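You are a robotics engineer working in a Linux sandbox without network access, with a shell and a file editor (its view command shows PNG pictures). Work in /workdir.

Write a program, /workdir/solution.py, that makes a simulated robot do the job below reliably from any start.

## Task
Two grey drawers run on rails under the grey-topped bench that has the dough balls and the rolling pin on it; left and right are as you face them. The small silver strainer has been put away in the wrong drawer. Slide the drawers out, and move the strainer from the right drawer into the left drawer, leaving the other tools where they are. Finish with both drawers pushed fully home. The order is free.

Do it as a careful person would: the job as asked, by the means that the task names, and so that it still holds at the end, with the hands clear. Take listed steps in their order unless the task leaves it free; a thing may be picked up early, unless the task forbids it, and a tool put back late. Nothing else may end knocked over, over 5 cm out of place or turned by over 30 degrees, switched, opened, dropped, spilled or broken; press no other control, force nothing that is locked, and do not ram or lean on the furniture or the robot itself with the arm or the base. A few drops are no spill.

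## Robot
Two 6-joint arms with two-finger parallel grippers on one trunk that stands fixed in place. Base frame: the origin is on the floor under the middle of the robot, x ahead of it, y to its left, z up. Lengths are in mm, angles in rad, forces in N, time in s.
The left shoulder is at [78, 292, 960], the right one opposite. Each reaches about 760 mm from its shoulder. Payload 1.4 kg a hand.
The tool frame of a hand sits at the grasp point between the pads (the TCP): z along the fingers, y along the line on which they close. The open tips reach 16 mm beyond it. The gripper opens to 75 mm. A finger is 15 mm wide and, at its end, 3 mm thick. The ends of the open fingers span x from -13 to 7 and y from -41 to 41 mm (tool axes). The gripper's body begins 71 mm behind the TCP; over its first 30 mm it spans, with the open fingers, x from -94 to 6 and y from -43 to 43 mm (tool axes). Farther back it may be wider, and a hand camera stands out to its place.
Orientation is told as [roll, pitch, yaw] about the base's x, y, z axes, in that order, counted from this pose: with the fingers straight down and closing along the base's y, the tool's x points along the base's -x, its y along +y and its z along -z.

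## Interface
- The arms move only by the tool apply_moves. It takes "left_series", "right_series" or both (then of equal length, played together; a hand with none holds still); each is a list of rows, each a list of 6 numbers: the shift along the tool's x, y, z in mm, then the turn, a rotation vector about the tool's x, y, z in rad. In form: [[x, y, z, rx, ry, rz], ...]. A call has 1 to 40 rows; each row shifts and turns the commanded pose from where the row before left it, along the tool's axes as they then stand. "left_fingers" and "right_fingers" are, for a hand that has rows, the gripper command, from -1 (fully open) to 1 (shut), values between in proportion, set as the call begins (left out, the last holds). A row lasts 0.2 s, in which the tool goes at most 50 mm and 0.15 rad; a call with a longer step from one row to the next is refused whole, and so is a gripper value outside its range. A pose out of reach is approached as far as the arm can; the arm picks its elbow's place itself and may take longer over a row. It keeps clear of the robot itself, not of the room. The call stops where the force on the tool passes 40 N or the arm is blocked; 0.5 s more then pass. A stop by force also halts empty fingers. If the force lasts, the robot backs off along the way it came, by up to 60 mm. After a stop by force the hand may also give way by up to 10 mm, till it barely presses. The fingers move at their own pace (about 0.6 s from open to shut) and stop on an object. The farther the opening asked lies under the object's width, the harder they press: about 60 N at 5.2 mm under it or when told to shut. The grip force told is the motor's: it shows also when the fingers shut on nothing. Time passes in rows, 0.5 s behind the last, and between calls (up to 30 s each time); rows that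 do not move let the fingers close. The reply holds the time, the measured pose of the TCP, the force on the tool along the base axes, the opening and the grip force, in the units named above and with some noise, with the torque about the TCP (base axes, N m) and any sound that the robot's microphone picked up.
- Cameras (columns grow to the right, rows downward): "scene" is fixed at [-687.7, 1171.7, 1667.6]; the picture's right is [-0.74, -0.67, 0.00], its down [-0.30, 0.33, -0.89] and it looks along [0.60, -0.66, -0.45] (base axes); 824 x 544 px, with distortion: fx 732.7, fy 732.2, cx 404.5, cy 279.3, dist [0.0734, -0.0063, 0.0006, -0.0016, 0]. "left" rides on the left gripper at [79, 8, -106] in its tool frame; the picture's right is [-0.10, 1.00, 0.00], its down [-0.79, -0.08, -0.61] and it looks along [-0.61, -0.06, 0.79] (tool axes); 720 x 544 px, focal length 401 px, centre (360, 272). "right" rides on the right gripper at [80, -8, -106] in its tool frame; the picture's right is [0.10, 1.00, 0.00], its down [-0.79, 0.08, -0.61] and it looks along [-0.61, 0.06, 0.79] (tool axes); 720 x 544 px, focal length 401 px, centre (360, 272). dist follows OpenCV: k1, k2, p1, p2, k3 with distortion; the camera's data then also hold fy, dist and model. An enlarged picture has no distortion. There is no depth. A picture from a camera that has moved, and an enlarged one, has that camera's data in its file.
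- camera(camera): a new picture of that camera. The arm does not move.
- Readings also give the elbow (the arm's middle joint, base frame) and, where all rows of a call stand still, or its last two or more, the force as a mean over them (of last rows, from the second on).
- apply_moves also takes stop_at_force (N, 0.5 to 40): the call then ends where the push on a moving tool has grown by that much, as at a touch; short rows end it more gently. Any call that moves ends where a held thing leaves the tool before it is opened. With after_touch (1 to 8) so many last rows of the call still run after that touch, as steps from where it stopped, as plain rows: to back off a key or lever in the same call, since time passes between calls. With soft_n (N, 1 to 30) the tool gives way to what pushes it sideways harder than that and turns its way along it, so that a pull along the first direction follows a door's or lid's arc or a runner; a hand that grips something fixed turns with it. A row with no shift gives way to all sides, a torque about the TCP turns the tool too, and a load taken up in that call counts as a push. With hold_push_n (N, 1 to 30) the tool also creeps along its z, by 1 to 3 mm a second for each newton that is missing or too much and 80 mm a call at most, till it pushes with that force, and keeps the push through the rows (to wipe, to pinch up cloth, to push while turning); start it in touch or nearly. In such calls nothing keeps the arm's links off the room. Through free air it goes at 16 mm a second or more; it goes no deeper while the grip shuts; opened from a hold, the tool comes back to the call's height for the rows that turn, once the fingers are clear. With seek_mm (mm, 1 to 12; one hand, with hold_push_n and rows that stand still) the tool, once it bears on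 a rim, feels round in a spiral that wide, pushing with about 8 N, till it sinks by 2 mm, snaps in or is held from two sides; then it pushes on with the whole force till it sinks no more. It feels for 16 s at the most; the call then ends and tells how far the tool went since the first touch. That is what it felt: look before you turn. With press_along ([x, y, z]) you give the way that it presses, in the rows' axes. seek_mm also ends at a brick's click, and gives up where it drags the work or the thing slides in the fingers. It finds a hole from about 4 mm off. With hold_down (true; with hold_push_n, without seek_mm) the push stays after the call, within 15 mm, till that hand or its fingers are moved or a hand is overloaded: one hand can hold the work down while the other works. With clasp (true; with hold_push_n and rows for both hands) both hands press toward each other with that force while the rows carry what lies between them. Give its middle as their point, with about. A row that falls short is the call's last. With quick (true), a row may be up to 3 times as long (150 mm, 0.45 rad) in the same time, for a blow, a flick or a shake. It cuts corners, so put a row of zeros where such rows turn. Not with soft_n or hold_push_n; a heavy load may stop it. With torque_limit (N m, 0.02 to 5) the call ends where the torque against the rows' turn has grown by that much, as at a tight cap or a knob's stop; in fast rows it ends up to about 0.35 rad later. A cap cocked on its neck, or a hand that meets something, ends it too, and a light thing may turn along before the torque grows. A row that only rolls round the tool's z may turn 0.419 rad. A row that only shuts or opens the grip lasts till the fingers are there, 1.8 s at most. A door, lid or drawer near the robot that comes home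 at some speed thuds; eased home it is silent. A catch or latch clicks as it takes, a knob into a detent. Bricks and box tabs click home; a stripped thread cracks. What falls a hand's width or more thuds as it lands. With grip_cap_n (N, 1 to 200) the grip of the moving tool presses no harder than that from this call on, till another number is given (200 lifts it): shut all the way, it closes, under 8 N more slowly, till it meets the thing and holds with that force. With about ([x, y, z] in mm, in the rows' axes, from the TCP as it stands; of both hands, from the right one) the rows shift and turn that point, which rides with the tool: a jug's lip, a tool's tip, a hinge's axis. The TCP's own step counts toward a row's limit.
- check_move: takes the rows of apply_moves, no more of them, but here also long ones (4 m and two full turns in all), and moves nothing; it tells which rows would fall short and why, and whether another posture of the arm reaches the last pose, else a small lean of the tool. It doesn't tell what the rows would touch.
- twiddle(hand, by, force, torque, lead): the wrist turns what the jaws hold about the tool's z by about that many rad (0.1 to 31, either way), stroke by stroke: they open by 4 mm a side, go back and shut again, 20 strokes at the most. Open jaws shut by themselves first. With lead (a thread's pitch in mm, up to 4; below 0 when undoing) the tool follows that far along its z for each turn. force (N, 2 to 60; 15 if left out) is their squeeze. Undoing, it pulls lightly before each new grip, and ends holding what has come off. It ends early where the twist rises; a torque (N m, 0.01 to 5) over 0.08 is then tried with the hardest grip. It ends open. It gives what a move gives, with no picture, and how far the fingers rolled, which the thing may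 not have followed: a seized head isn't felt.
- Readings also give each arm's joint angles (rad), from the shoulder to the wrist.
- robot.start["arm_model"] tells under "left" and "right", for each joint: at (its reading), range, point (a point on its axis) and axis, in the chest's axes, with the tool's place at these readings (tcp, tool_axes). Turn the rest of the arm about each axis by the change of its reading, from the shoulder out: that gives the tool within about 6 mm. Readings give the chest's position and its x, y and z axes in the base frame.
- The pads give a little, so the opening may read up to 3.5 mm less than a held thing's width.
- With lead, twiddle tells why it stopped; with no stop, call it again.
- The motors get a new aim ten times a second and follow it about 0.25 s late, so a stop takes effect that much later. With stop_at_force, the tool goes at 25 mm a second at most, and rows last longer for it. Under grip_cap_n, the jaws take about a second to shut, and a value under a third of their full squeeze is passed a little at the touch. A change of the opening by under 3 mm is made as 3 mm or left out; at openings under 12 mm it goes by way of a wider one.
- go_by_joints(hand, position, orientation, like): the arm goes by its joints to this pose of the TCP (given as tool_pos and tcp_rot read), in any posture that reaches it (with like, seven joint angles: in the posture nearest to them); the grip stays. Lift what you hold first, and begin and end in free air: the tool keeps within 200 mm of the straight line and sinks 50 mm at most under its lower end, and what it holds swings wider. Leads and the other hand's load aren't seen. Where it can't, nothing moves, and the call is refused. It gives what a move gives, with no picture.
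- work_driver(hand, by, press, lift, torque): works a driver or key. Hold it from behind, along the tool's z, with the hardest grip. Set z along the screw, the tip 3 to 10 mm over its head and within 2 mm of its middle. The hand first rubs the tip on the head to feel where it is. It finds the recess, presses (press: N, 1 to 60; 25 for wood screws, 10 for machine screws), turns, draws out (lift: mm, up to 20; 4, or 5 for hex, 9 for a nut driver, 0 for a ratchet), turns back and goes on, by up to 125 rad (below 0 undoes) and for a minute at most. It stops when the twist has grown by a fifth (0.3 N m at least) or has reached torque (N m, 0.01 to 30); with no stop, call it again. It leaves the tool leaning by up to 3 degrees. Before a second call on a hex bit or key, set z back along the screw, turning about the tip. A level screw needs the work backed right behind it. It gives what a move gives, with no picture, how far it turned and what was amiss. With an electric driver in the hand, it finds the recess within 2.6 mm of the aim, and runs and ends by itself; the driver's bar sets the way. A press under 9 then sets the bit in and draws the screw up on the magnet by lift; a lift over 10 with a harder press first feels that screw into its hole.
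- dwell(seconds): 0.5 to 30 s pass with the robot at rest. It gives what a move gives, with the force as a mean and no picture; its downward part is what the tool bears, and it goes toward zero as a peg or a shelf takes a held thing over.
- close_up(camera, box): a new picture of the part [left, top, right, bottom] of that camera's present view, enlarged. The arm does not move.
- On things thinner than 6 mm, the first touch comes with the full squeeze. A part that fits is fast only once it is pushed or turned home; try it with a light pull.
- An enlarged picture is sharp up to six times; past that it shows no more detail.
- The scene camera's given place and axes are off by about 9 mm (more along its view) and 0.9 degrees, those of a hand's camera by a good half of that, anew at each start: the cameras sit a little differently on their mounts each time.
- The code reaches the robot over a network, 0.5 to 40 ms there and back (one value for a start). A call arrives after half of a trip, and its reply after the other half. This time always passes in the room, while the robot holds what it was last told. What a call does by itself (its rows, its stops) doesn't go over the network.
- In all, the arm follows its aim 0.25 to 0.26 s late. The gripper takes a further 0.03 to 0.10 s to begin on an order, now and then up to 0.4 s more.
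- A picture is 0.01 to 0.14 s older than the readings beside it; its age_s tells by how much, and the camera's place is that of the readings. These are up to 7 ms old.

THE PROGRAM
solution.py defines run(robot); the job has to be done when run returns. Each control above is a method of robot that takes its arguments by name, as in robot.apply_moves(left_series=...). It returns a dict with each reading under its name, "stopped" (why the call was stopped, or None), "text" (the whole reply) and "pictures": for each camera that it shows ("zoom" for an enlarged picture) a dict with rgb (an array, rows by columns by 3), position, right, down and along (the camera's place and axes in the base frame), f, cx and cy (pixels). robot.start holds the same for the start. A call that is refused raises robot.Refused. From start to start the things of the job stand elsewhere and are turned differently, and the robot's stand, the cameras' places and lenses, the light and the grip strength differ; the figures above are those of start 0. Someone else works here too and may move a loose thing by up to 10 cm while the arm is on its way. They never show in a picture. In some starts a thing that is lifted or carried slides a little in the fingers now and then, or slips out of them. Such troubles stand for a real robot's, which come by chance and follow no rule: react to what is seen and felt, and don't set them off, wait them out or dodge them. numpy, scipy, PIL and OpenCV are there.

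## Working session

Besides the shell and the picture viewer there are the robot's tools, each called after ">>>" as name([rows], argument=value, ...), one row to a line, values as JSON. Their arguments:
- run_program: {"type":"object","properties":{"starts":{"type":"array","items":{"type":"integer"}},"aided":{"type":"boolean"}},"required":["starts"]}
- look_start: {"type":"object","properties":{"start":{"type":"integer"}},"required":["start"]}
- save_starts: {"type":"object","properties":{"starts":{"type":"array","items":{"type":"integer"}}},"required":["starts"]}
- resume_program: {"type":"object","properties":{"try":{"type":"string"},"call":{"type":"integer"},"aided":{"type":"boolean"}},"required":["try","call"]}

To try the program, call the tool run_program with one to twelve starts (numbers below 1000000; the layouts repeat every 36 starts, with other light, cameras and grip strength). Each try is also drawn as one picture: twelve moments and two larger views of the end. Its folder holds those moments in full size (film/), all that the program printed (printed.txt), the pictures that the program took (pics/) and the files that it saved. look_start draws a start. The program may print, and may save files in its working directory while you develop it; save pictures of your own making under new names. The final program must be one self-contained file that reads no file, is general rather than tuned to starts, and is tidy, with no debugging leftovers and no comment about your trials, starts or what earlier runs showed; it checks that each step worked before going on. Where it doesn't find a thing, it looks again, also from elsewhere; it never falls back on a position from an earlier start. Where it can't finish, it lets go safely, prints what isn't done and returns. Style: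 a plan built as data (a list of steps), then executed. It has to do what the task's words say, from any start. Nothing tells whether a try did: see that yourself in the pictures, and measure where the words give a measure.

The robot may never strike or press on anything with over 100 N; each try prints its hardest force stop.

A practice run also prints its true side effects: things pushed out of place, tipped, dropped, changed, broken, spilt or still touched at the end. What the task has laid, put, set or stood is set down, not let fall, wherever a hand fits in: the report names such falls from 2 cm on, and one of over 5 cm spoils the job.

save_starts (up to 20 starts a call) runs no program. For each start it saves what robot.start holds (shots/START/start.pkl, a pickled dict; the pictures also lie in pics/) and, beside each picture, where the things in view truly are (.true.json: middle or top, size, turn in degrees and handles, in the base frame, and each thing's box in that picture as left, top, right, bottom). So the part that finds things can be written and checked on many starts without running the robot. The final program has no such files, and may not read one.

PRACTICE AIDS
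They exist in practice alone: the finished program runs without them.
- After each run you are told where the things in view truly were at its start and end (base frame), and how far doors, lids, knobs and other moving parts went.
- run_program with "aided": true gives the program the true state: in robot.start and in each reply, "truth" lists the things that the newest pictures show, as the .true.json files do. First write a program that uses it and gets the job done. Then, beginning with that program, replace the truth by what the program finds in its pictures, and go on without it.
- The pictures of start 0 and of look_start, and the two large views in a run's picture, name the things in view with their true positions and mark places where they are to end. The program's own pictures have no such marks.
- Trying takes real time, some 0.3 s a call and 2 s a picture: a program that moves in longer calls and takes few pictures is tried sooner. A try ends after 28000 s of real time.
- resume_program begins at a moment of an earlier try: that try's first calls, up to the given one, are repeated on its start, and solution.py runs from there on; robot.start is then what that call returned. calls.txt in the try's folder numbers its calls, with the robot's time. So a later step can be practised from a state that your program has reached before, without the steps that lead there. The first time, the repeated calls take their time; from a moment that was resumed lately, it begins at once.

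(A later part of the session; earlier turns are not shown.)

```bash
cd /workdir/dev; cat a_base.py b_view.py c_bench.py
```

```text
import itertools
import re
from collections.abc import Callable
from contextlib import suppress
from dataclasses import dataclass, replace
from functools import cached_property

import cv2
import numpy as np
from scipy.ndimage import distance_transform_edt, label, map_coordinates
from scipy.spatial.transform import Rotation

# ---------------------------------------------------------------------------------------------
# Geometry. Poses are 4 x 4 matrices; lengths are in mm.
# ---------------------------------------------------------------------------------------------

EX, EY, EZ = np.eye(3)
FINGERS_DOWN = np.diag([-1.0, 1.0, -1.0])
STRIDE, CREEP = 30.0, 8.0  # mm a row, in the open and close to things


def turn(vector):
    return Rotation.from_rotvec(vector).as_matrix()


def turn_vector(rotation):
    return Rotation.from_matrix(rotation).as_rotvec()


def about(axis, degrees):
    return turn(axis * np.radians(degrees))


def pose(rotation=np.eye(3), position=(0, 0, 0)):
    result = np.eye(4)
    result[:3, :3], result[:3, 3] = rotation, position
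    return result


def poses_of(rotations, positions):
    """Many poses, from rotations and positions whose shapes broadcast."""
    shape = np.broadcast_shapes(rotations.shape[:-2], positions.shape[:-1])
    result = np.tile(np.eye(4), (*shape, 1, 1))
    result[..., :3, :3], result[..., :3, 3] = rotations, positions
    return result


def shifted(poses, shift):
    result = np.array(poses, float)
    result[..., :3, 3] += shift
    return result


def backed(poses, distance):
    """The tool poses drawn back along the fingers."""
    return shifted(poses, -distance * poses[..., :3, 2])


def place(poses, points):
    """Points given in the frame of one or many poses, in the frame of the poses' parent."""
    return points @ np.swapaxes(poses[..., :3, :3], -1, -2) + poses[..., None, :3, 3]


def unit(vectors):
    return vectors / np.maximum(np.linalg.norm(vectors, axis=-1, keepdims=True), 1e-9)


def grid(*axes):
    return np.stack(np.meshgrid(*axes, indexing="ij"), -1).reshape(-1, len(axes)).astype(float)


def span(reach, step):
    return step * np.arange(-round(reach / step), round(reach / step) + 1)


def between(start, end, step):
    """Evenly spaced poses after start, up to and including end."""
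    shift = end[:3, 3] - start[:3, 3]
    twist = turn_vector(start[:3, :3].T @ end[:3, :3])
    count = int(np.ceil(max(np.linalg.norm(shift) / step, np.linalg.norm(twist) / 0.1, 1)))
    return [pose(start[:3, :3] @ turn(twist * share), start[:3, 3] + shift * share)
            for share in np.arange(1, count + 1) / count]


def through(corners, step):
    """Evenly spaced poses from the first corner through all the others."""
    return [corners[0]] + [one for start, end in zip(corners, corners[1:])
                           if not np.allclose(start, end) for one in between(start, end, step)]


def fit_step(rates, misses, weights, doubt, gone=0.0):
    """The least-squares step that undoes the misses, each unknown being held to its guess."""
    weighted = rates * weights[:, None]
    return -np.linalg.solve(weighted.T @ weighted + np.diag(doubt ** -2.0),
                            weighted.T @ (misses * weights) + gone / doubt ** 2)

# ---------------------------------------------------------------------------------------------
# Pictures of the hand cameras
# ---------------------------------------------------------------------------------------------

# The two edges of a finger that stand out in its camera's picture, in the tool frame, with y
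# counted from the finger's pad.
FINGER_OUTER = np.array([(7, 1.5, 15), (7, 3.8, 4), (7, 5.5, -8), (7, 9.8, -20), (7, 15, -32),
                         (7, 20, -44)])
FINGER_INNER = np.array([(-4, 0, 15), (-13, 0, 6), (-20, 0, -3), (-24.5, 0, -12), (-30, 0, -21),
                         (-36, 0, -30)])


def sample(image, pixels):
    """The image's values at these pixels, interpolated; zero outside it."""
    return map_coordinates(image, [pixels[..., 1], pixels[..., 0]], order=1, prefilter=False)


def blurred(image, width):
    return cv2.GaussianBlur(image, (0, 0), width)


def samples_along(line, count):
    """Points on every piece of a polyline, and the direction of the line at each."""
    share = (np.arange(count)[:, None, None] + 0.5) / count
    steps = np.diff(line, axis=0)
    return (line[:-1] + share * steps).reshape(-1, 3), np.tile(unit(steps), (count, 1))


@dataclass(eq=False)
class View:
    """A picture, with the tool's pose and opening as read, the camera's pose on the tool, and
    the camera's pose in the frame in which things are sought."""
    grey: np.ndarray
    focal: float
    centre: np.ndarray
    tool: np.ndarray
    opening: float
    mount: np.ndarray
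    camera: np.ndarray

    def shrunk(self, factor):
        grey = cv2.resize(self.grey, None, fx=1 / factor, fy=1 / factor, interpolation=cv2.INTER_AREA)
        return replace(self, grey=grey, focal=self.focal / factor,
                       centre=(self.centre + 0.5) / factor - 0.5)

    def pixels(self, camera, points):
        """Where points show, the camera's pose being given in their frame."""
        seen = (points - camera[:3, 3]) @ camera[:3, :3]
        return self.centre + self.focal * seen[..., :2] / np.maximum(seen[..., 2:], 1.0)

    def rays(self, pixels):
        flat = (pixels - self.centre) / self.focal
        return unit(np.concatenate([flat, np.ones_like(flat[..., :1])], -1))

    @cached_property
    def slope(self):
        light = np.log(blurred(self.grey, 1.0) + 8)
        return [cv2.Sobel(light, -1, 1 - k, k) / 8 for k in (0, 1)]

    def finger_edge(self, edge, side):
        return (edge + self.opening / 2 * EY) * (1, side, 1)

    @cached_property
    def clear(self):
        """One where the gripper does not hide the room, else zero."""
        mask = np.ones(self.grey.shape, np.uint8)
        finger = np.r_[FINGER_OUTER, FINGER_INNER, [(7, 27, -58), (-60, 0, -58)]]
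        parts = [self.finger_edge(finger, side) for side in (1, -1)]
        for part in parts + [grid((-40, 10), (-66, 66), (-56, -80))]:
            outline = cv2.convexHull(self.pixels(self.mount, part).astype(np.int32))
            cv2.fillConvexPoly(mask, outline, 0)
        margin = np.ones([2 * round(self.focal / 80) + 1] * 2)
        return cv2.erode(mask, margin, borderValue=0).astype(np.float32)

    def finger_match(self, errors):
        """How well the fingers' outline shows if the camera sits off its place by each error."""
        edges = [(FINGER_OUTER, 1)] + [(FINGER_INNER, -1)] * (self.opening > 24)
        total = 0
        for (edge, outward), side in itertools.product(edges, (1, -1)):
            points, along = samples_along(self.finger_edge(edge, side), 5)
            way = unit(self.pixels(self.mount, points + along) - self.pixels(self.mount, points))
            pixels = self.pixels(self.mount, points - errors[:, None])
            gx, gy = [sample(slope, pixels) for slope in self.slope]
            total = total + np.tanh(outward * side * (gx * way[:, 1] - gy * way[:, 0]) / 0.08).sum(-1)
        return total

    def detail(self, blur):
        """The strength of fine detail, and its direction as a vector at twice its angle."""
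        gx, gy = self.slope
        xx, xy, yy = [blurred(part, blur) for part in (gx * gx, gx * gy, gy * gy)]
        return xx + yy, yy - xx, -2 * xy

    @cached_property
    def noise(self):
        return max(np.quantile(self.detail(1.0)[0][self.clear > 0], 0.3), 2e-5)

    @cached_property
    def grain(self):
        strength, *direction = self.detail(1.0)
        return [part / (strength + 5 * self.noise) * self.clear for part in direction]

    @cached_property
    def speckle(self):
        """Toward one where the picture has fine detail that runs in all directions."""
        strength, *direction = self.detail(3.0)
        mixed = strength - np.hypot(*direction)
        return mixed / (0.25 * strength + 0.75 * mixed + 5 * self.noise) * self.clear

    @cached_property
    def busy(self):
        """One on and near the sharp edges of things, zero on plain surfaces."""
        sharp = blurred(sum((slope - blurred(slope, 2.0)) ** 2 for slope in self.slope), 1.0)
        edges = sharp > max(6 * np.quantile(sharp[self.clear > 0], 0.3), 0.012 ** 2)
        return cv2.morphologyEx(edges.astype(np.float32), cv2.MORPH_CLOSE, np.ones((9, 9)))

    def line_match(self, points, ways):
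        """From -1 to 1, how clearly a line runs through each point in the given direction."""
        pixels = self.pixels(self.camera, points)
        dx, dy = np.moveaxis(unit(self.pixels(self.camera, points + ways) - pixels), -1, 0)
        cosine, sine = self.grain
        return sample(cosine, pixels) * (dx * dx - dy * dy) + sample(sine, pixels) * 2 * dx * dy

    @cached_property
    def lines(self):
        """The straight lines of the room in the picture, as pairs of end pixels."""
        even = (255 * (self.grey / 255) ** 0.6).astype(np.uint8)
        found = cv2.createLineSegmentDetector(cv2.LSD_REFINE_STD, quant=1.2).detect(even)[0]
        ends = np.zeros((0, 2, 2)) if found is None else found.reshape(-1, 2, 2).astype(float)
        inner = ends[:, :1] + np.linspace(0.1, 0.9, 5)[:, None] * np.diff(ends, axis=1)
        long = np.linalg.norm(ends[:, 1] - ends[:, 0], axis=-1) > 14
        return ends[long & (sample(self.clear, inner).mean(-1) > 0.5)]


def view_of(picture, tool, opening, mount_error):
    """The view of a picture, in which things are sought in the tool frame."""
    axes = Rotation.from_matrix(np.c_[picture["right"], picture["down"], picture["along"]])
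    mount = shifted(np.linalg.inv(tool) @ pose(axes.as_matrix(), picture["position"]), mount_error)
    grey = cv2.cvtColor(picture["rgb"], cv2.COLOR_RGB2GRAY).astype(np.float32)
    return View(grey, picture["f"], np.array([picture["cx"], picture["cy"]]), tool, opening, mount, mount)


def mount_error(views):
    """How far the camera sits from the place that the views assume, told by the fingers."""
    best = np.zeros(3)
    for reach, step in ((13.5, 1.5), (1.6, 0.4)):
        errors = best + grid(*[span(reach, step)] * 3)
        best = errors[np.argmax(sum(view.finger_match(errors) for view in views))]
    return best

# ---------------------------------------------------------------------------------------------
# The bench. Its frame lies on the floor midway between the two shut handles, with x into the
# bench and y to the left. A drawer's own frame lies under its handle and slides with it.
# ---------------------------------------------------------------------------------------------

SIDE = {"left": 1, "right": -1}
SHUT = {"left": 0.0, "right": 0.0}
DRAWER_Y, TRAVEL = 180.0, 320.0
BAR_Z, BAR_RADIUS = 749.0, 6.0
FLOOR_Z, RIM_Z, FRONT_TOP_Z = 696.0, 776.0, 798.0
INSIDE_FRONT, INSIDE_BACK, INSIDE_HALF = 53.0, 450.0, 170.0
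SHADE_X = 45.0  # behind this the bench's top shades an open drawer

# Straight edges: start, axis, length, and how far to one side of it a round bar's outline lies.
BENCH_EDGES = [((13, -450, 880), 1, 900, 0), ((17, -450, 847), 1, 900, 0),
               ((38, -450, 807), 1, 900, 0)]
DRAWER_EDGES = [((37, -177, FRONT_TOP_Z), 1, 354, 0), ((51, -177, FRONT_TOP_Z), 1, 354, 0),
                ((37, -177, 687.5), 1, 354, 0),
                *[((37, y, 688), 2, 110, 0) for y in (-177, 177)],
                *[((70, y, RIM_Z), 0, 360, 0) for y in (-170.5, 170.5)],
                *[((0, -60, BAR_Z), 1, 120, side * BAR_RADIUS) for side in (-1, 1)],
                *[((10, y, BAR_Z), 0, 26, side * BAR_RADIUS) for y in (-71, 71) for side in (-1, 1)]]

# Solids, as boxes between two corners.
BENCH_BOXES = [((14, -2000, 847), (900, 2000, 880)), ((38, -2000, 807), (900, 2000, 850)),
               ((70, -2000, 880), (900, 2000, 1010))]
DRAWER_BOXES = [((37, -177, 688), (INSIDE_FRONT, 177, FRONT_TOP_Z)),
                ((INSIDE_FRONT, -170, 688), (INSIDE_BACK, 170, FLOOR_Z)),
                ((INSIDE_BACK - 2, -173, 688), (INSIDE_BACK + 5, 173, RIM_Z)),
                *[((INSIDE_FRONT, y - 3, 688), (INSIDE_BACK, y + 3, RIM_Z)) for y in (-170, 170)]]


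def drawer_origin(name, slides):
    return np.array([-slides[name], DRAWER_Y * SIDE[name], 0.0])


def room_boxes(slides):
    drawers = [np.array(DRAWER_BOXES) + drawer_origin(name, slides) for name in SIDE]
    return np.concatenate([BENCH_BOXES, *drawers])


def in_sight(points, eye, slides):
    """Whether no part of the bench hides each point from the eye."""
    boxes = np.delete(room_boxes(slides), 2, axis=0)
    sight = (points - eye)[..., None, :] + 1e-9
    near, far = (boxes[:, 0] + 2.5 - eye) / sight, (boxes[:, 1] - 2.5 - eye) / sight
    enter, leave = np.minimum(near, far).max(-1), np.maximum(near, far).min(-1)
    return ~((enter < leave) & (enter < 1) & (leave > 0)).any(-1)


def edge_points(eye, slides):
    """Points on the edges in sight, their edge's axis, and their drawer's side or zero."""
    parts = [(BENCH_EDGES, np.zeros(3), 0)]
    parts += [(DRAWER_EDGES, drawer_origin(name, slides), side) for name, side in SIDE.items()]
    rows = []
    for edges, origin, owner in parts:
        for start, axis, length, aside in edges:
            way = np.eye(3)[axis]
            points = origin + start + np.arange(5, length, 10)[:, None] * way
            points += aside * unit(np.cross(way, points - eye))
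            rows.append(np.c_[points, np.tile((axis, owner), (len(points), 1))])
    rows = np.concatenate(rows)
    rows = rows[in_sight(rows[:, :3], eye, slides)]
    return rows[:, :3], rows[:, 3].astype(int), rows[:, 4].astype(int)


def line_planes(view):
    """For each line of a picture, the normal of its plane through the camera, and its length."""
    rays = view.rays(view.lines)
    lengths = np.linalg.norm(view.lines[:, 1] - view.lines[:, 0], axis=-1)
    return unit(np.cross(rays[:, 0], rays[:, 1])), lengths


def square_up(view, guess, yaw_reach):
    """The camera's rotation near a guess in which most lines run along the three axes."""
    normals, lengths = line_planes(view)
    long = np.argsort(-lengths)[:120]
    leans = turn(np.radians(grid(span(9, 1), span(9, 1), (0,))))
    yaws = turn(np.radians(span(yaw_reach, 1))[:, None] * EZ)
    tries = (yaws[:, None] @ leans @ guess).reshape(-1, 3, 3)
    off = np.abs(tries @ normals[long].T).min(1)
    rotation = tries[np.argmax(np.maximum(1 - (off / 0.03) ** 2, 0) @ lengths[long])]
    for width in (0.015, 0.01, 0.006, 0.004, 0.004):
        turned = normals @ rotation.T
        axes = np.eye(3)[np.abs(turned).argmin(1)]
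        off = (turned * axes).sum(-1)
        weight = lengths * np.exp(-0.25 * (off / width) ** 2)
        rotation = turn(fit_step(np.cross(turned, axes), off, weight, np.ones(3))) @ rotation
    return rotation


def edge_scorer(view, rotation, blur):
    """A function that tells how well edge points meet the picture's lines from many places."""
    normals, _ = line_planes(view)
    maps = []
    for axis in range(3):
        blank = np.ones(view.grey.shape, np.uint8)
        lines = view.lines[np.abs(normals @ rotation[axis]) < 0.03]
        cv2.polylines(blank, lines.round().astype(np.int32), False, 0)
        distance = np.minimum(cv2.distanceTransform(blank, cv2.DIST_L2, 3), 100)
        maps.append((np.exp(-0.5 * (distance / blur) ** 2) - 0.45) * view.clear)

    def score(points, axes, eyes):
        return sum(sample(maps[axis], view.pixels(pose(rotation), points[axes == axis] - eyes[:, None])).sum(-1)
                   for axis in range(3))
    return score


@dataclass
class Fix:
    """A camera's pose in the bench frame, the drawers' slides, and how well the edges agree."""
    camera: np.ndarray
    slides: dict
    met: dict
    share: float

    @property
    def good(self):
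        return self.share > 0.5 and sum(self.met.values()) > 40


def fit_edges(view, guess, slides, slide_doubt):
    """Moves the camera from its guessed pose, and slides the drawers, till the edges fit."""
    score = edge_scorer(view, guess[:3, :3], 2.5)
    slides, eye = dict(slides), guess[:3, 3]
    for _ in range(2):
        for name, side in SIDE.items():
            points, axes, owners = edge_points(eye, slides)
            more = span(slide_doubt[name], 2)
            own = (owners == side) & (axes != 0)
            gain = score(points[own], axes[own], eye + more[:, None] * EX) - np.abs(more) / 10
            slides[name] += more[np.argmax(gain)]
        shifts = grid(*[span(10, 2.5)] * 3)
        gain = score(*edge_points(eye, slides)[:2], guess[:3, 3] + shifts)
        eye = guess[:3, 3] + shifts[np.argmax(gain - 0.1 * (shifts ** 2).sum(-1))]

    camera = pose(guess[:3, :3], eye)
    starts, lengths = view.lines[:, 0], line_planes(view)[1]
    ways = unit(view.lines[:, 1] - starts)
    across = ways[:, ::-1] * (1, -1)
    for width in (3, 3, 2, 2, 1.5, 1.5):
        points, axes, owners = edge_points(camera[:3, 3], slides)
        pixels = view.pixels(camera, points)
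        shown = sample(view.clear, pixels) > 0.5
        points, axes, owners, pixels = points[shown], axes[shown], owners[shown], pixels[shown]
        heading = unit(view.pixels(camera, points + np.eye(3)[axes]) - pixels)
        along, off = [((pixels[:, None] - starts) * way).sum(-1) for way in (ways, across)]
        beside = (along > -3) & (along < lengths + 3) & (np.abs(heading @ across.T) < 0.03 + 1.5 / lengths)
        off = np.where(beside, off, 99)
        nearest = np.abs(off).argmin(1)
        off = off[np.arange(len(off)), nearest]
        motions = [-axis for axis in np.eye(3)]
        motions += [-np.cross(axis, points - camera[:3, 3]) / 1000 for axis in np.eye(3)]
        motions += [-EX * (owners == side)[:, None] for side in SIDE.values()]
        rates = np.transpose([((view.pixels(camera, points + motion) - pixels) * across[nearest]).sum(-1)
                              for motion in motions])
        gone = np.r_[camera[:3, 3] - guess[:3, 3], 1000 * turn_vector(camera[:3, :3] @ guess[:3, :3].T), 0, 0]
        doubt = np.r_[4, 4, 4, 2, 2, 2, [min(slide_doubt[name], 3) + 0.01 for name in SIDE]]
        step = fit_step(rates, off, np.exp(-0.25 * (off / width) ** 2) / 3, doubt, gone)
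        camera = pose(turn(step[3:6] / 1000) @ camera[:3, :3], camera[:3, 3] + step[:3])
        slides = {name: slides[name] + more for name, more in zip(SIDE, step[6:])}
    close = np.abs(off) < 2
    met = {name: int((close & (owners == side) & (axes != 0)).sum()) for name, side in SIDE.items()}
    return Fix(camera, slides, {**met, "rest": int(close.sum()) - sum(met.values())},
               close.sum() / max(len(close), 1))


def find_bench(view):
    """Searches a picture for the two shut drawers. Returns the fix and the bench's pose."""
    read = view.tool @ view.mount
    squared = square_up(view, read[:3, :3], 45)
    found = []
    for quarter in (-90, 0, 90):
        rotation = about(EZ, quarter) @ squared
        if rotation[0, 2] < 0.2:
            continue
        height = view.tool[2, 3] + (rotation @ view.mount[:3, :3].T @ view.mount[:3, 3])[2]
        eyes = grid(np.arange(-750, -140, 8), span(800, 10), (height,))
        points, axes, _ = edge_points(np.array([-350, 0, height]), SHUT)
        score = edge_scorer(view, rotation, 5)(points[::2], axes[::2], eyes)
        found.append(fit_edges(view, pose(rotation, eyes[np.argmax(score)]), SHUT, SHUT))
    return max(found, key=lambda fix: fix.share * (fix.met["left"] + fix.met["right"]))
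```

```bash
cd /workdir/dev; cat d_strainer.py e_arm.py
```

```text
# ---------------------------------------------------------------------------------------------
# The strainer. Its frame lies in the middle of the rim, with x away from the handle and z out
# of the bowl.
# ---------------------------------------------------------------------------------------------

RIM_RADIUS = 34.0
AT_REST = pose(about(EY, -13.6), (0, 0, FLOOR_Z + 34.2))
OVERTURN = pose(about(EX, 180))
FACE_DOWN = shifted(OVERTURN, (FLOOR_Z + 1.5) * EZ)


def circle(radius, count, height=0.0):
    angles = np.linspace(0, 2 * np.pi, count + 1)
    return np.c_[radius * np.cos(angles), radius * np.sin(angles), np.full(count + 1, height)]


def joined(lines):
    return tuple(np.concatenate(part) for part in zip(*lines))


RIM = samples_along(circle(RIM_RADIUS, 28), 1)
WIRES = joined(
    [samples_along(np.array([(-38, 9 * side, 0), (-55, 6 * side, 0)]), 3) for side in (1, -1)]
    + [samples_along(np.array([(-55, 6 * side, 0), (-135, 7.3 * side, 0)]), 12) for side in (1, -1)]
    + [samples_along(np.array([(-135, 7.3, 0), (-140, 3, 0), (-140, -3, 0), (-135, -7.3, 0)]), 1),
       samples_along(np.array([(37, 7, 0), (44, 6, 0), (46.5, 0, 0), (44, -6, 0), (37, -7, 0)]), 1)])
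BESIDE_WIRES = joined([samples_along(np.array([(-60, y, 0), (-130, y, 0)]), 6) for y in (-13, 0, 13)])
MESH = np.r_[circle(22, 8)[1:], circle(10, 4)[1:]]

# The strainer's body as spheres: centre and radius.
STRAINER_SPHERES = np.array([(*point, 6) for point in circle(30, 12, -3)[1:]]
                            + [(0, 0, -10, 24), (42, 0, 0, 5)]
                            + [(x, y, 0, 1.5) for x in range(-50, -141, -15) for y in (-6, 6)])


def outline_match(views, poses, outline):
    """How well an outline, given as points and directions, shows in these poses."""
    points, ways = place(poses, outline[0]), outline[1] @ np.swapaxes(poses[..., :3, :3], -1, -2)
    return np.mean([view.line_match(points, ways).mean(-1) for view in views], 0)


def edge_on(views, poses):
    """The share of the views in which the strainer would look like any straight line."""
    sights = [unit(poses[..., :3, 3] - view.camera[:3, 3]) for view in views]
    return np.clip(2 - np.abs((sights * poses[..., :3, 2]).sum(-1)) / 0.2, 0, 1).mean(0)


def mesh_match(views, points):
    return np.mean([sample(view.speckle, view.pixels(view.camera, points)).mean(-1)
                    for view in views], 0)


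def strainer_match(views, poses):
    """About one where the pictures show the strainer in this pose, and near zero elsewhere."""
    beside = np.maximum(outline_match(views, poses, BESIDE_WIRES), 0)
    return (0.4 * outline_match(views, poses, RIM) + 0.25 * mesh_match(views, place(poses, MESH))
            + 0.35 * (outline_match(views, poses, WIRES) - 0.6 * beside))


def hover(poses):
    """How far the strainer's bowl and its handle's end lie above the drawers' floor."""
    upward = np.clip(poses[..., 2, 2], -1, 0)
    bowl = poses[..., 2, 3] - 1.5 - (RIM_RADIUS - 1.5) * np.sqrt(1 - upward ** 2)
    handle = place(poses, grid((-138,), (-6, 6), (0,)))[..., 2].min(-1) - 1.5
    return np.stack([bowl, handle], -1) - FLOOR_Z


def polish(views, guess, cost):
    """The pose near a guess that the pictures show best, less a cost."""
    random = np.random.default_rng(0)
    best, spread = guess, np.diag([3, 3, 3, 0.06, 0.05, 0.02])
    for _ in range(12):
        moves = random.normal(size=(240, 6)) @ spread
        moves[0] = 0
        poses = poses_of(turn(moves[:, 3:]), moves[:, :3])
        order = np.argsort(cost(best @ poses) - strainer_match(views, best @ poses))[:24]
        middle = moves[order].mean(0)
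        best = best @ pose(turn(middle[3:]), middle[:3])
        spread = np.linalg.qr(np.r_[(moves[order] - middle) / np.sqrt(24), 0.35 * spread], "r")
    return best


def find_strainer(views, places):
    """The likeliest pose of the strainer with its rim about one of these places."""
    def unrest(poses):
        heights = hover(poses)
        off_floor = 0.02 * np.log1p((heights / 3) ** 2) + 0.02 * np.maximum(-heights - 2, 0)
        rolled = 0.02 * np.log1p((poses[..., 2, 1] / 0.05) ** 2)
        return off_floor.sum(-1) + rolled + 0.5 * edge_on(views, poses)

    places = places[np.argsort(-mesh_match(views, places[:, None] + MESH))[:2500]]
    leans = np.r_[[np.zeros(3)], circle(0.25, 8)[1:], circle(0.55, 10)[1:], circle(0.9, 14)[1:]]
    rims = poses_of(turn(leans)[None], places[:, None]).reshape(-1, 4, 4)
    scores = (outline_match(views, rims, RIM) * (1 - edge_on(views, rims))
              + 0.6 * mesh_match(views, place(rims, MESH)))
    spins = poses_of(turn(np.radians(np.arange(0, 360, 1.5))[:, None] * EZ), np.zeros(3))
    tips = poses_of(turn(np.radians(span(14, 7))[:, None] * EY), np.zeros(3))
    found = []
    for _ in range(4):
        rim = rims[np.argmax(scores)]
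        scores[np.linalg.norm(rims[:, :3, 3] - rim[:3, 3], axis=-1) < 12] = -1
        tries = (rim @ spins[:, None] @ tips).reshape(-1, 4, 4)
        tries = np.r_[tries, tries @ OVERTURN]
        found.append(polish(views, tries[np.argmax(strainer_match(views, tries) - unrest(tries) / 3)], unrest))
    return max(found, key=lambda result: strainer_match(views, result) - unrest(result))


def refind_strainer(view, expected):
    """The likeliest pose of the strainer near the expected one."""
    def surprise(poses):
        squares = (poses - expected) ** 2
        return squares[..., :3, 3].sum(-1) / 8000 + squares[..., :3, :3].sum((-1, -2))

    shifts = grid(span(26, 2), span(26, 2), span(12, 4))
    tries = poses_of(expected[:3, :3], expected[:3, 3] + shifts)
    return polish([view], tries[np.argmax(strainer_match([view], tries) - surprise(tries))], surprise)


def certainty(views, strainer, slides):
    """How well those parts of the strainer match that the pictures would show in this pose."""
    shown = 0
    for view, (outline, weight) in itertools.product(views, ((RIM, 0.65), (WIRES, 0.35))):
        points = place(strainer, outline[0])
        clear = sample(view.clear, view.pixels(view.camera, points))
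        shown += weight * np.mean(clear * in_sight(points, view.camera[:3, 3], slides))
    return strainer_match(views, strainer) / (0.3 + 0.7 * shown / len(views))


def strainer_mask(view, strainer):
    """One in the part of a picture that the strainer takes up."""
    mask = np.zeros(view.grey.shape, np.float32)
    for part in (np.r_[circle(41, 16), circle(33, 12, -22), circle(22, 8, -35), [(52, 0, 0)]],
                 grid((-30, -146), (-14, 14), (-3, 3))):
        pixels = view.pixels(view.camera, place(strainer, part))
        cv2.fillConvexPoly(mask, cv2.convexHull(pixels.astype(np.int32)), 1)
    return mask


class Clutter:
    """Tells how far points are from the things that lie in a drawer.

    A cell is taken as filled if no picture shows a plain surface there and two pictures show it
    against the drawer's lit floor. The strainer is left out.
    """
    CELL = 4.0

    def __init__(self, views, name, slides, strainer=None):
        origin = drawer_origin(name, slides)
        axes = [np.arange(INSIDE_FRONT + 16, INSIDE_BACK - 4, self.CELL), span(160, self.CELL),
                FLOOR_Z + np.arange(0, 100, self.CELL)]
        cells = np.stack(np.meshgrid(*axes, indexing="ij"), -1) + origin
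        layers = cells[:, :, 2:17]
        seen, bare = np.zeros((2, *layers.shape[:3]), int)
        for view in views:
            eye, pixels = view.camera[:3, 3], view.pixels(view.camera, layers)
            shown = (sample(view.clear, pixels) > 0.5) & in_sight(layers, eye, slides)
            bare += shown & (sample(view.busy, pixels) < 0.5)
            behind = eye + (layers - eye) * (FLOOR_Z - eye[2]) / (layers[..., 2:] - eye[2])
            shown &= (behind[..., 0] < SHADE_X) & (np.abs(behind[..., 1] - origin[1]) < INSIDE_HALF - 14)
            if strainer is not None:
                shown &= sample(strainer_mask(view, strainer), pixels) < 0.5
            seen += shown
        lumps = label((bare == 0) & (seen >= 2))[0]
        free = np.ones(cells.shape[:3], bool)
        free[:, :, 2:17] = (lumps == 0) | (np.bincount(lumps.ravel())[lumps] < 50)
        free[-1, 0, 0] = False
        self.corner, self.distance = cells[0, 0, 0], distance_transform_edt(free, self.CELL)
        known = (seen + bare)[::2, ::2, 0] >= 2
        self.floor_seen = layers[::2, ::2, 0][known] * (1, 1, 0)

    def gap(self, points):
        index = np.moveaxis((points - self.corner) / self.CELL, -1, 0)
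        return map_coordinates(self.distance, index, order=1, cval=99.0, prefilter=False)

# ---------------------------------------------------------------------------------------------
# The arms
# ---------------------------------------------------------------------------------------------

OPEN = 75.0


class Trouble(Exception):
    """A step went otherwise than planned."""


class Arm:
    """Moves one hand, and keeps track of how its readings relate to the bench.

    The hand's orientation is read some degrees wrong and its place a few mm, so the two are
    related to the bench separately, and anew with every picture.
    """

    def __init__(self, robot, hand):
        self.robot, self.hand, self.reply, self.aim = robot, hand, robot.start, None
        self.bench, self.bench_turn, self.offset = np.eye(4), np.eye(3), np.zeros(3)
        self.mount_error = np.zeros(3)
        self.mishaps = []  # the poses in which something went wrong

    def read(self, name):
        return self.reply[f"{self.hand}_{name}"]

    @property
    def reading(self):
        rotation = Rotation.from_euler("xyz", self.read("tcp_rot")).as_matrix()
        return pose(rotation @ FINGERS_DOWN, self.read("tool_pos"))

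    def as_read(self, poses):
        """What the readings say when the tool is in these poses of the bench frame."""
        positions = poses[..., :3, 3] @ self.bench[:3, :3].T + self.bench[:3, 3] + self.offset
        return poses_of(self.bench_turn @ poses[..., :3, :3], positions)

    def as_true(self, reading):
        position = (reading[:3, 3] - self.offset - self.bench[:3, 3]) @ self.bench[:3, :3]
        return pose(self.bench_turn.T @ reading[:3, :3], position)

    @property
    def pose(self):
        return self.as_true(self.reading)

    def learn(self, reading, true):
        self.bench_turn = reading[:3, :3] @ true[:3, :3].T
        self.offset = reading[:3, 3] - (self.bench @ true)[:3, 3]

    def take_view(self):
        picture = self.robot.camera(camera=self.hand)["pictures"][self.hand]
        return view_of(picture, self.reading, self.read("opening"), self.mount_error)

    def take_aim(self):
        """Makes the present pose the commanded one: the arm is eased, and rows count from here."""
        self.aim = self.reading
        with suppress(self.robot.Refused):
            self.reply = self.robot.go_by_joints(
                hand=self.hand, position=self.read("tool_pos"), orientation=self.read("tcp_rot"),
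                like=self.read("joint angles"))

    def command(self, aims):
        """Commands these poses in turn, as far as they are in reach. True if all are."""
        for first in range(0, len(aims), 40):
            chunk = np.array([self.aim, *aims[first:first + 40]])
            steps = np.linalg.inv(chunk[:-1]) @ chunk[1:]
            rows = np.c_[steps[:, :3, 3], turn_vector(steps[:, :3, :3])].tolist()
            verdict = self.robot.check_move(**{f"{self.hand}_series": rows})["text"]
            short = re.search(r"fall short: rows? (\d+)", verdict)
            rows = rows[:int(short[1]) - 1] if short else rows
            if rows:
                self.run_rows(rows, chunk[len(rows)])
            if short:
                return False
        return True

    def run_rows(self, rows, aim, **options):
        self.reply = self.robot.apply_moves(**{f"{self.hand}_series": rows}, **options)
        self.aim, stopped = aim, self.reply["stopped"]
        if stopped:
            self.take_aim()
            raise Trouble(f"the {self.hand} arm was stopped: {stopped}")

    def set_fingers(self, opening, **options):
        """Returns the opening at which the fingers come to rest."""
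        options[f"{self.hand}_fingers"] = 1 - 2 * opening / OPEN
        self.run_rows([[0] * 6] * 4, self.aim, **options)
        return self.read("opening")

    def go_as_read(self, readings, step=STRIDE):
        if not self.command(through([self.aim, *readings], step)):
            raise Trouble(f"the {self.hand} arm can't reach")

    def go(self, path, step=STRIDE):
        """Moves through poses of the bench frame, by at most step in each row."""
        self.go_as_read(self.as_read(np.array(path)), step)

    def follow(self, path, step=12.0):
        """Moves through poses of the bench frame step by step, leading the aim by as much as the
        soft joints lag."""
        start = pose(self.aim[:3, :3], self.reading[:3, 3])
        lead = self.aim[:3, 3] - start[:3, 3]
        for wanted in through([start, *self.as_read(np.array(path))], step)[1:]:
            if not self.command(between(self.aim, shifted(wanted, lead), step / 2)):
                self.go_as_read([wanted], step / 2)
            lead = np.clip(lead + 0.6 * (wanted[:3, 3] - self.reading[:3, 3]), -20, 20)

    def drag(self, way, distance, to_stop):
        """Drags what the hand holds along a way of the bench frame; if there is a stop at that
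        distance, slowly up to it. Tells whether the thing came to a stop."""
        way, start = self.bench[:3, :3] @ way, self.reading[:3, 3]
        gone, stalls = 0.0, 0
        while gone < distance + (25 if to_stop else -3) and stalls < 2:
            left = distance - gone
            stroke, step = (left - 20, 10) if left > 30 else (5, 0.5) if to_stop else (left, 3)
            try:
                if not self.command(between(self.aim, shifted(self.aim, stroke * way), step)):
                    break
            except Trouble:
                return True
            gain = (self.reading[:3, 3] - start) @ way - gone
            gone += gain
            taut = (gone > 15 or -way @ self.read("wrist_force") > 28
                    or (self.aim[:3, 3] - self.reading[:3, 3]) @ way > 60)
            stalls = stalls + 1 if taut and gain < 0.4 * stroke else 0
        self.take_aim()
        return stalls == 2
```

```bash
cd /workdir/dev; cat f_plan.py
```

```text
# ---------------------------------------------------------------------------------------------
# Planning. A pose's risk is near zero where there is reach and room to spare, and about one
# where either runs out.
# ---------------------------------------------------------------------------------------------

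PLATFORM = np.array([(-80, -430, 800), (160, 430, 865)])
PARKED_LEFT_ARM = np.array([(0, 330, 980), (340, 520, 1300)])


def gripper_spheres(opening):
    """The gripper, its camera and the wrist's last motor as spheres in the tool frame."""
    finger = np.array([(0, 1.5, 13, 3), (-4, 4, -2, 6), (-24, 4, -10, 6), (-2, 7, -22, 9),
                       (-45, 6, -30, 8), (-5, 11, -48, 13), (-45, 11, -52, 13), (-88, 10, -54, 12)])
    finger[:, 1] += opening / 2
    body = [(x, y, -76, 19) for x in (-8, -44, -80) for y in (-32, 32)]
    wrist = [(-44, 0, z, 36) for z in (-105, -135, -165)]
    return np.r_[finger, finger * (1, -1, 1, 1), body, wrist, [(87, 0, -126, 24), (30, 0, -126, 14)]]


def arm_shape(hand, readings):
    """For tool poses in the base frame: the least margin of any joint to its limit (rad, or
    100 mm of stretch), and the centres and radii of spheres round the wrist and forearm."""
    tool_x, tool_z = readings[..., :3, 0], readings[..., :3, 2]
    wrist = readings[..., :3, 3] - 166.2 * tool_z - 44.4 * tool_x
    base = np.array([60.0, 300 * SIDE[hand], 960])
    out = unit((wrist - base) * (1, 1, 0))
    pitch = np.arctan2((tool_z * out).sum(-1), tool_z[..., 2]) % (2 * np.pi)
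    sine, cosine = np.sin(pitch)[..., None], np.cos(pitch)[..., None]
    wrist_axis, forearm_end = sine * EZ - cosine * out, wrist - 74 * (sine * out + cosine * EZ)
    upper, lower, shoulder = 264.0, 252.3, base + 20 * out
    line = forearm_end - shoulder
    stretch = np.linalg.norm(line, axis=-1)
    bend = np.arccos(np.clip((stretch ** 2 - upper ** 2 - lower ** 2) / (2 * upper * lower), -1, 1))
    lean = (np.arctan2((line * out).sum(-1), line[..., 2])
            - np.arctan2(lower * np.sin(bend), upper + lower * np.cos(bend)))
    wrist_yaw = np.arcsin(np.clip((tool_z * np.cross(EZ, out)).sum(-1), -1, 1))
    wrist_roll = np.arccos(np.clip(-(tool_x * wrist_axis).sum(-1), -1, 1))
    margin = np.min([(upper + lower - stretch) / 100, 2.81 - bend, lean + 1.2,
                     1.53 - np.abs(pitch - lean - bend - 0.24), 1.3 - np.abs(wrist_yaw),
                     2.05 - wrist_roll], axis=0)
    elbow = shoulder + upper * (np.sin(lean)[..., None] * out + np.cos(lean)[..., None] * EZ)
    centres = np.stack([wrist + 68 * wrist_axis, forearm_end, 0.7 * forearm_end + 0.3 * elbow], -2)
    return margin, centres, np.array([50.0, 48.0, 45.0])


def box_gap(points, boxes):
    gap = np.inf
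    for low, high in boxes:
        beyond = np.maximum(low - points, points - high)
        outside = np.linalg.norm(np.maximum(beyond, 0), axis=-1)
        gap = np.minimum(gap, outside + np.minimum(beyond.max(-1), 0))
    return gap


def risk_of(spare, scale):
    return np.exp(np.minimum(-spare / scale, 5))


def reach_risk(arm, poses):
    return risk_of(arm_shape(arm.hand, arm.as_read(poses))[0] - 0.08, 0.07)


def mishap_risk(arm, poses):
    """Some risk for each earlier mishap in much the same pose."""
    scales = np.c_[np.full((4, 3), 0.5), np.full(4, 70.0)]
    return sum(0.5 * np.exp(-(((poses - mishap) / scales) ** 2).sum((-1, -2))) for mishap in arm.mishaps)


def clutter_risk(points, radii, clutter):
    gaps = [(things.gap(points) - radii).min(-1) for things in clutter]
    return 0.6 * risk_of(np.min(gaps, axis=0) + 1, 6) if gaps else 0.0


def hand_risk(arm, poses, opening, slides, clutter=()):
    """The risk that the arm can't take each of these poses, or touches something in it."""
    risk = reach_risk(arm, poses)
    near = risk < 10
    readings, spheres = arm.as_read(poses[near]), gripper_spheres(opening)
    _, arm_centres, arm_radii = arm_shape(arm.hand, readings)
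    hand = place(poses[near], spheres[:, :3])
    centres = np.concatenate([hand, place(np.linalg.inv(arm.bench), arm_centres)], -2)
    other_arm = np.sort(PARKED_LEFT_ARM * (1, -SIDE[arm.hand], 1), axis=0)
    gap = np.minimum(box_gap(centres, room_boxes(slides)),
                     box_gap(place(arm.bench, centres), [PLATFORM, other_arm]))
    gap = (gap - np.r_[spheres[:, 3], arm_radii]).min(-1)
    risk[near] += risk_of(gap - 2, 5) + clutter_risk(hand, spheres[:, 3], clutter)
    return risk + mishap_risk(arm, poses)


def strainer_risk(poses, slides, clutter):
    """The risk that the strainer touches anything but a drawer's floor in each of these poses."""
    centres, radii = place(poses, STRAINER_SPHERES[:, :3]), STRAINER_SPHERES[:, 3]
    walls = [box for box in room_boxes(slides) if box[1, 2] > FLOOR_Z]
    return risk_of((box_gap(centres, walls) - radii).min(-1) - 4, 6) + clutter_risk(centres, radii, clutter)


def plan_travel(arm, goal, slides):
    """A way for the empty hand from where it is to a pose, the shortest of the safest."""
    start, opening = arm.pose, arm.read("opening")
    home = arm.as_true(home_reading(arm.hand))

    def above(end):
        return [shifted(end, (-back, 0, max(height - end[2, 3], 0)))
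                for back, height in grid((0, 50), (0, 870, 950))]

    routes = [[first, *middle, last, goal]
              for first in above(start) for last in above(goal) for middle in ([], [home])]

    def cost(route):
        poses = np.array(through([start, *route], 20))
        risks = hand_risk(arm, poses, opening, slides)
        wide = hand_risk(arm, shifted(poses, -12 * EZ), opening + 20, slides)
        return risks.max() + 0.02 * np.minimum(wide, 2).sum() + 0.003 * len(poses)
    return min(routes, key=cost)


def home_reading(hand, yaw=0.0, side=250.0):
    return pose(about(EZ, yaw) @ about(EY, -25) @ FINGERS_DOWN, (330, side * SIDE[hand], 980))


def park_reading(hand):
    return pose(FINGERS_DOWN, (270, 430 * SIDE[hand], 1030))


def plan_view(arm, eye, target, slides):
    """A tool pose in reach whose camera is near the eye and shows the target before the fingers."""
    shifts = grid(span(120, 30), span(180, 30), span(60, 30))
    sight = unit(target - eye - shifts)
    yaws = np.arctan2(sight[:, 1], np.maximum(sight[:, 0], 0.35))[:, None] + np.radians(span(45, 15))
    yaws = turn(yaws.reshape(-1, 1) * EZ).reshape(len(shifts), -1, 3, 3)
    tool_z = np.cos(SIGHT_ANGLE) * sight[:, None] - np.sin(SIGHT_ANGLE) * unit(np.cross(sight[:, None], yaws[..., 1]))
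    tool_y = unit(np.cross(yaws[..., 0], tool_z))
    rotations = np.stack([np.cross(tool_y, tool_z), tool_y, tool_z], -1)
    poses = poses_of(rotations, (eye + shifts)[:, None] - rotations @ (80, 0, -106))
    cost = np.linalg.norm(shifts, axis=-1)[:, None] / 300 + np.abs(span(45, 15)) / 200
    cost = cost + 4 * hand_risk(arm, poses, OPEN + 30, slides) + (poses[..., 2, 3] < 900)
    best = np.unravel_index(np.argmin(cost), cost.shape)
    return cost[best], poses[best]


SIGHT_ANGLE = np.radians(24)
BAR_OPENING, BAR_APPROACH = 30.0, 60.0
BAR_GRIPS = grid((90, -90), range(0, 66, 5), range(-40, 41, 10))


def bar_grip(name, slides, grips):
    """The tool's poses on a drawer's handle, for grips given as yaw, tilt and lean in degrees."""
    rotations = Rotation.from_euler("zxy", grips[..., [0, 2, 1]] * (1, 1, -1), degrees=True)
    return poses_of(rotations.as_matrix() @ FINGERS_DOWN, drawer_origin(name, slides) + BAR_Z * EZ)


def plan_stroke(arms, name, goal, slides):
    """The first of the strokes that best slide a drawer toward its goal, as an arm, a grip and
    the slide it reaches; None if no stroke is worth making."""
    count = int(np.ceil(abs(goal - slides[name]) / 10)) + 1
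    stations = np.linspace(slides[name], goal, max(count, 2))
    tilts = np.interp(BAR_GRIPS[:, 1], (15, 45), (10, 5) if goal else (-17, -8))
    give = tilts[:, None] * EY  # the wrist tilts by so many degrees under the drawer's drag
    options = list(itertools.product(arms, BAR_GRIPS))
    on_bar, off_bar = [], []
    for slide in stations:
        moved = {**slides, name: slide}
        grips, strained = [bar_grip(name, moved, BAR_GRIPS + extra) for extra in (0, give)]
        on_bar.append(np.ravel([hand_risk(arm, strained, 12, moved) for arm in arms]))
        off_bar.append(np.ravel([np.maximum(hand_risk(arm, grips, 22, moved),
                                            hand_risk(arm, backed(grips, BAR_APPROACH), BAR_OPENING, moved))
                                 for arm in arms]))
    effort = [0.3 + abs(tilt - 35) / 400 + abs(lean) / 200 + 0.05 * (yaw * SIDE[arm.hand] > 0)
              + 0.2 * (arm.hand != name) for arm, (yaw, tilt, lean) in options]
    cost_from, stroke = np.abs(goal - stations) / 50 + (0 if goal else 9) * (stations > 0), None
    for start in reversed(range(len(stations) - 1)):
        risk = np.max([np.maximum.accumulate(on_bar[start:]), off_bar[start:]], axis=0)
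        cost = (np.maximum(risk, off_bar[start]) + effort + cost_from[start:, None])[1:]
        end, option = np.unravel_index(np.argmin(cost), cost.shape)
        stroke = (*options[option], stations[start + 1 + end]) if cost.min() < cost_from[start] else None
        cost_from[start] = min(cost.min(), cost_from[start])
    return stroke


@dataclass
class Grasp:
    """The tool's pose in the strainer's frame, and how much this grasp is shunned."""
    tool: np.ndarray
    cost: float
    width: float  # of what the fingers shut on
    play: float  # degrees by which the strainer may spin between them
    sink: float = 0.0  # how much deeper the hand goes if the drawer's floor lets it

    def holds(self, opening):
        return max(self.width - 25, 1) < opening < self.width + 12

    @property
    def opening(self):
        return min(self.width + 23, OPEN)

    @property
    def release(self):
        return min(self.width + 12, OPEN)


def tilted(yaw, tilt):
    return about(EZ, yaw) @ about(EY, -tilt) @ FINGERS_DOWN


def upright_grasps():
    """Pinches across the handle's wires, and pinches on the rim."""
    for x, yaw, tilt, lean in grid((-56, -74), (0, 180), range(-10, 56, 5), span(24, 8)):
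        tool = backed(pose(about(EX, lean) @ tilted(yaw, tilt), (x, 0, 0)), 7)
        cost = abs(tilt - 15) / 500 + (lean / 35) ** 2 + 0.1 * (x < -60)
        yield Grasp(tool, cost, width=14, play=4, sink=6)
    for angle, side, yaw, tilt, lean in grid(range(50, 131, 20), (1, -1), (90, -90), range(-15, 51, 13), (0, 12)):
        tool = backed(pose(about(EY, lean) @ tilted(yaw, tilt), (33, 0, 0)), 4)
        yield Grasp(pose(about(EZ, angle * side)) @ tool, 1.3 + abs(tilt - 10) / 300, width=4, play=15)


def face_down_grasps():
    """Grips round the dome, and pinches across the wires with the fingertips on the floor."""
    for yaw, back, tilt in grid(span(60, 15), (0, 180), range(-10, 41, 10)):
        tool = backed(pose(tilted(yaw + back, tilt), (0, 0, 10)), 16)
        yield Grasp(OVERTURN @ tool, DOME_COST + abs(tilt) / 100, width=62, play=10, sink=4)
    for x, yaw, tilt in grid((-56, -74), (0, 180), range(-10, 31, 5)):
        tool = backed(pose(tilted(yaw, tilt), (x, 0, 8)), 16)
        yield Grasp(OVERTURN @ tool, TIP_COST + abs(tilt) / 50, width=14, play=4, sink=16)


DOME_COST, TIP_COST = 0, 0
CARRY_LIFT = 112.0


@dataclass
class Transfer:
    """How an arm takes the strainer elsewhere. Both ways lead from a drawer's floor upward."""
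    cost: float
    arm: Arm
    grasp: Grasp
    way_out: list
    carry: list
    way_in: list


def plan_way_up(arm, grasp, opening, strainer, slides, clutter):
    """The safest way to lift the strainer clear of its drawer, from under the bench if need be."""
    low, lift = strainer @ grasp.tool, CARRY_LIFT - min(max(hover(strainer).min(), 0), 50)
    ways = [[low, shifted(low, rise * EZ), shifted(low, (-back, 0, min(rise + 25, lift))),
             shifted(low, (-back, 0, lift))] for rise in (45, 15) for back in (0, 25, 50, 85, 130)]

    def risk(way):
        poses = np.array(through(way, 14))
        held = strainer_risk(poses[2:] @ np.linalg.inv(grasp.tool), slides, clutter)
        return hand_risk(arm, poses, opening, slides, clutter).max() + held.max() / 2 + (way[0][0, 3] - way[2][0, 3] - way[2][2, 3] + way[0][2, 3]) / 4000
    return min(((risk(way), way) for way in ways), key=lambda option: option[0])


def plan_carry(arm, grasp, start, end, slides):
    """The safer of the two ways to turn the hand while it crosses from one drawer to the other."""
    yaw = turn_vector(end[:3, :3] @ start[:3, :3].T)[2]
    ways = [[pose(turn(angle / 2 * EZ) @ start[:3, :3], (start[:3, 3] + end[:3, 3]) / 2 - back * EX), end]
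            for angle in (yaw, yaw - 2 * np.pi * np.sign(yaw)) for back in (0, 60)]

    def risk(way):
        poses = np.array(through([start, *way], 25))
        held = strainer_risk(poses @ np.linalg.inv(grasp.tool), slides, ())
        return hand_risk(arm, poses, grasp.width, slides).max() + held.max() + len(poses) / 1000
    return min(((risk(way), way) for way in ways), key=lambda option: option[0])


def resting_places(floor, rest, slides, clutter):
    """Diverse poses in which the strainer would lie on this floor with room round it."""
    yaws = turn(np.radians(np.arange(0, 360, 10))[:, None] * EZ)
    poses = (poses_of(yaws[None], floor[:, None]) @ rest).reshape(-1, 4, 4)
    ends = place(poses, np.array([(-141.0, 0, 0)]))[:, 0]
    middle = (floor.max(0) + floor.min(0)) / 2
    poses = poses[(np.abs(ends[:, 1] - middle[1]) < INSIDE_HALF) & (ends[:, 0] > floor[:, 0].min() - 30)]
    poses = poses[np.argsort(clutter_risk(poses[:, None, :3, 3] - 10 * EZ, 24, clutter))[:len(poses) // 2]]
    order = np.argsort(strainer_risk(poses, slides, clutter))
    kinds = np.c_[poses[order, :2, 3] // 24, poses[order, :2, 0].round(2)]
    return poses[order[np.sort(np.unique(kinds, axis=0, return_index=True)[1])[:700]]]


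def resting_risk(places, play, slides, clutter):
    """The risk in each resting place if the strainer may have spun by so many degrees."""
    spun = [poses_of(about(EZ, spin) @ places[:, :3, :3], places[:, :3, 3]) for spin in (-play, 0, play)]
    return np.average([np.minimum(strainer_risk(poses, slides, clutter), 4) for poses in spun], 0, (1, 2, 1))


def set_downs(places):
    """For each resting place, poses in which the strainer touches the floor there, level or a
    little tilted; and how much each tilt is shunned."""
    tilts = grid(span(20, 10), (0, 10), (0,))
    poses = places[:, None] @ poses_of(turn(np.radians(tilts)), np.zeros(3))
    return shifted(poses, -hover(poses).min(-1)[..., None] * EZ), (tilts ** 2).sum(-1) / 2500


def plan_transfer(arms, strainer, floor, slides, clutter):
    """The arm, grasp and resting place that take the strainer over with the least risk."""
    upright = strainer[2, 2] > 0
    grasps = list(upright_grasps() if upright else face_down_grasps())
    tools = np.array([grasp.tool for grasp in grasps])
    openings = np.array([grasp.opening for grasp in grasps])
    rests = resting_places(floor, AT_REST if upright else FACE_DOWN, slides, clutter)
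    places, tilt_risks = set_downs(rests)
    place_risks = {play: resting_risk(rests, play, slides, clutter)[:, None] + tilt_risks
                   for play in {grasp.play for grasp in grasps}}
    options = []
    for arm in arms:
        costs = np.array([grasp.cost for grasp in grasps])
        for opening in set(openings):
            alike = openings == opening
            costs[alike] += hand_risk(arm, strainer @ tools[alike], opening, slides, clutter)
        for index in np.argsort(costs)[:min(260, (costs < costs.min() + 2.5).sum())]:
            grasp, lows = grasps[index], places @ tools[index]
            risks = place_risks[grasp.play] + reach_risk(arm, lows) + risk_of(0.45 - np.abs(lows[..., 2, 1]), 0.02)
            spots = np.argsort(risks.min(1))[:250]
            near = spots, risks[spots].argmin(1)
            risks = place_risks[grasp.play][near] + hand_risk(arm, lows[near], grasp.release, slides, clutter)
            options += [(costs[index] + risks[k], arm, grasp, (near[0][k], near[1][k]))
                        for k in np.argsort(risks)[:2]]
    transfers = []
    for _, arm, grasp, index in sorted(options, key=lambda option: option[0])[:40]:
        out_risk, way_out = plan_way_up(arm, grasp, grasp.opening, strainer, slides, clutter)
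        in_risk, way_in = plan_way_up(arm, grasp, grasp.release, places[index], slides, clutter)
        carry_risk, carry = plan_carry(arm, grasp, way_out[-1], way_in[-1], slides)
        cost = grasp.cost + place_risks[grasp.play][index] + out_risk + in_risk + carry_risk / 2
        transfers.append(Transfer(cost, arm, grasp, way_out, carry, way_in))
    return min(transfers, key=lambda transfer: transfer.cost)
```

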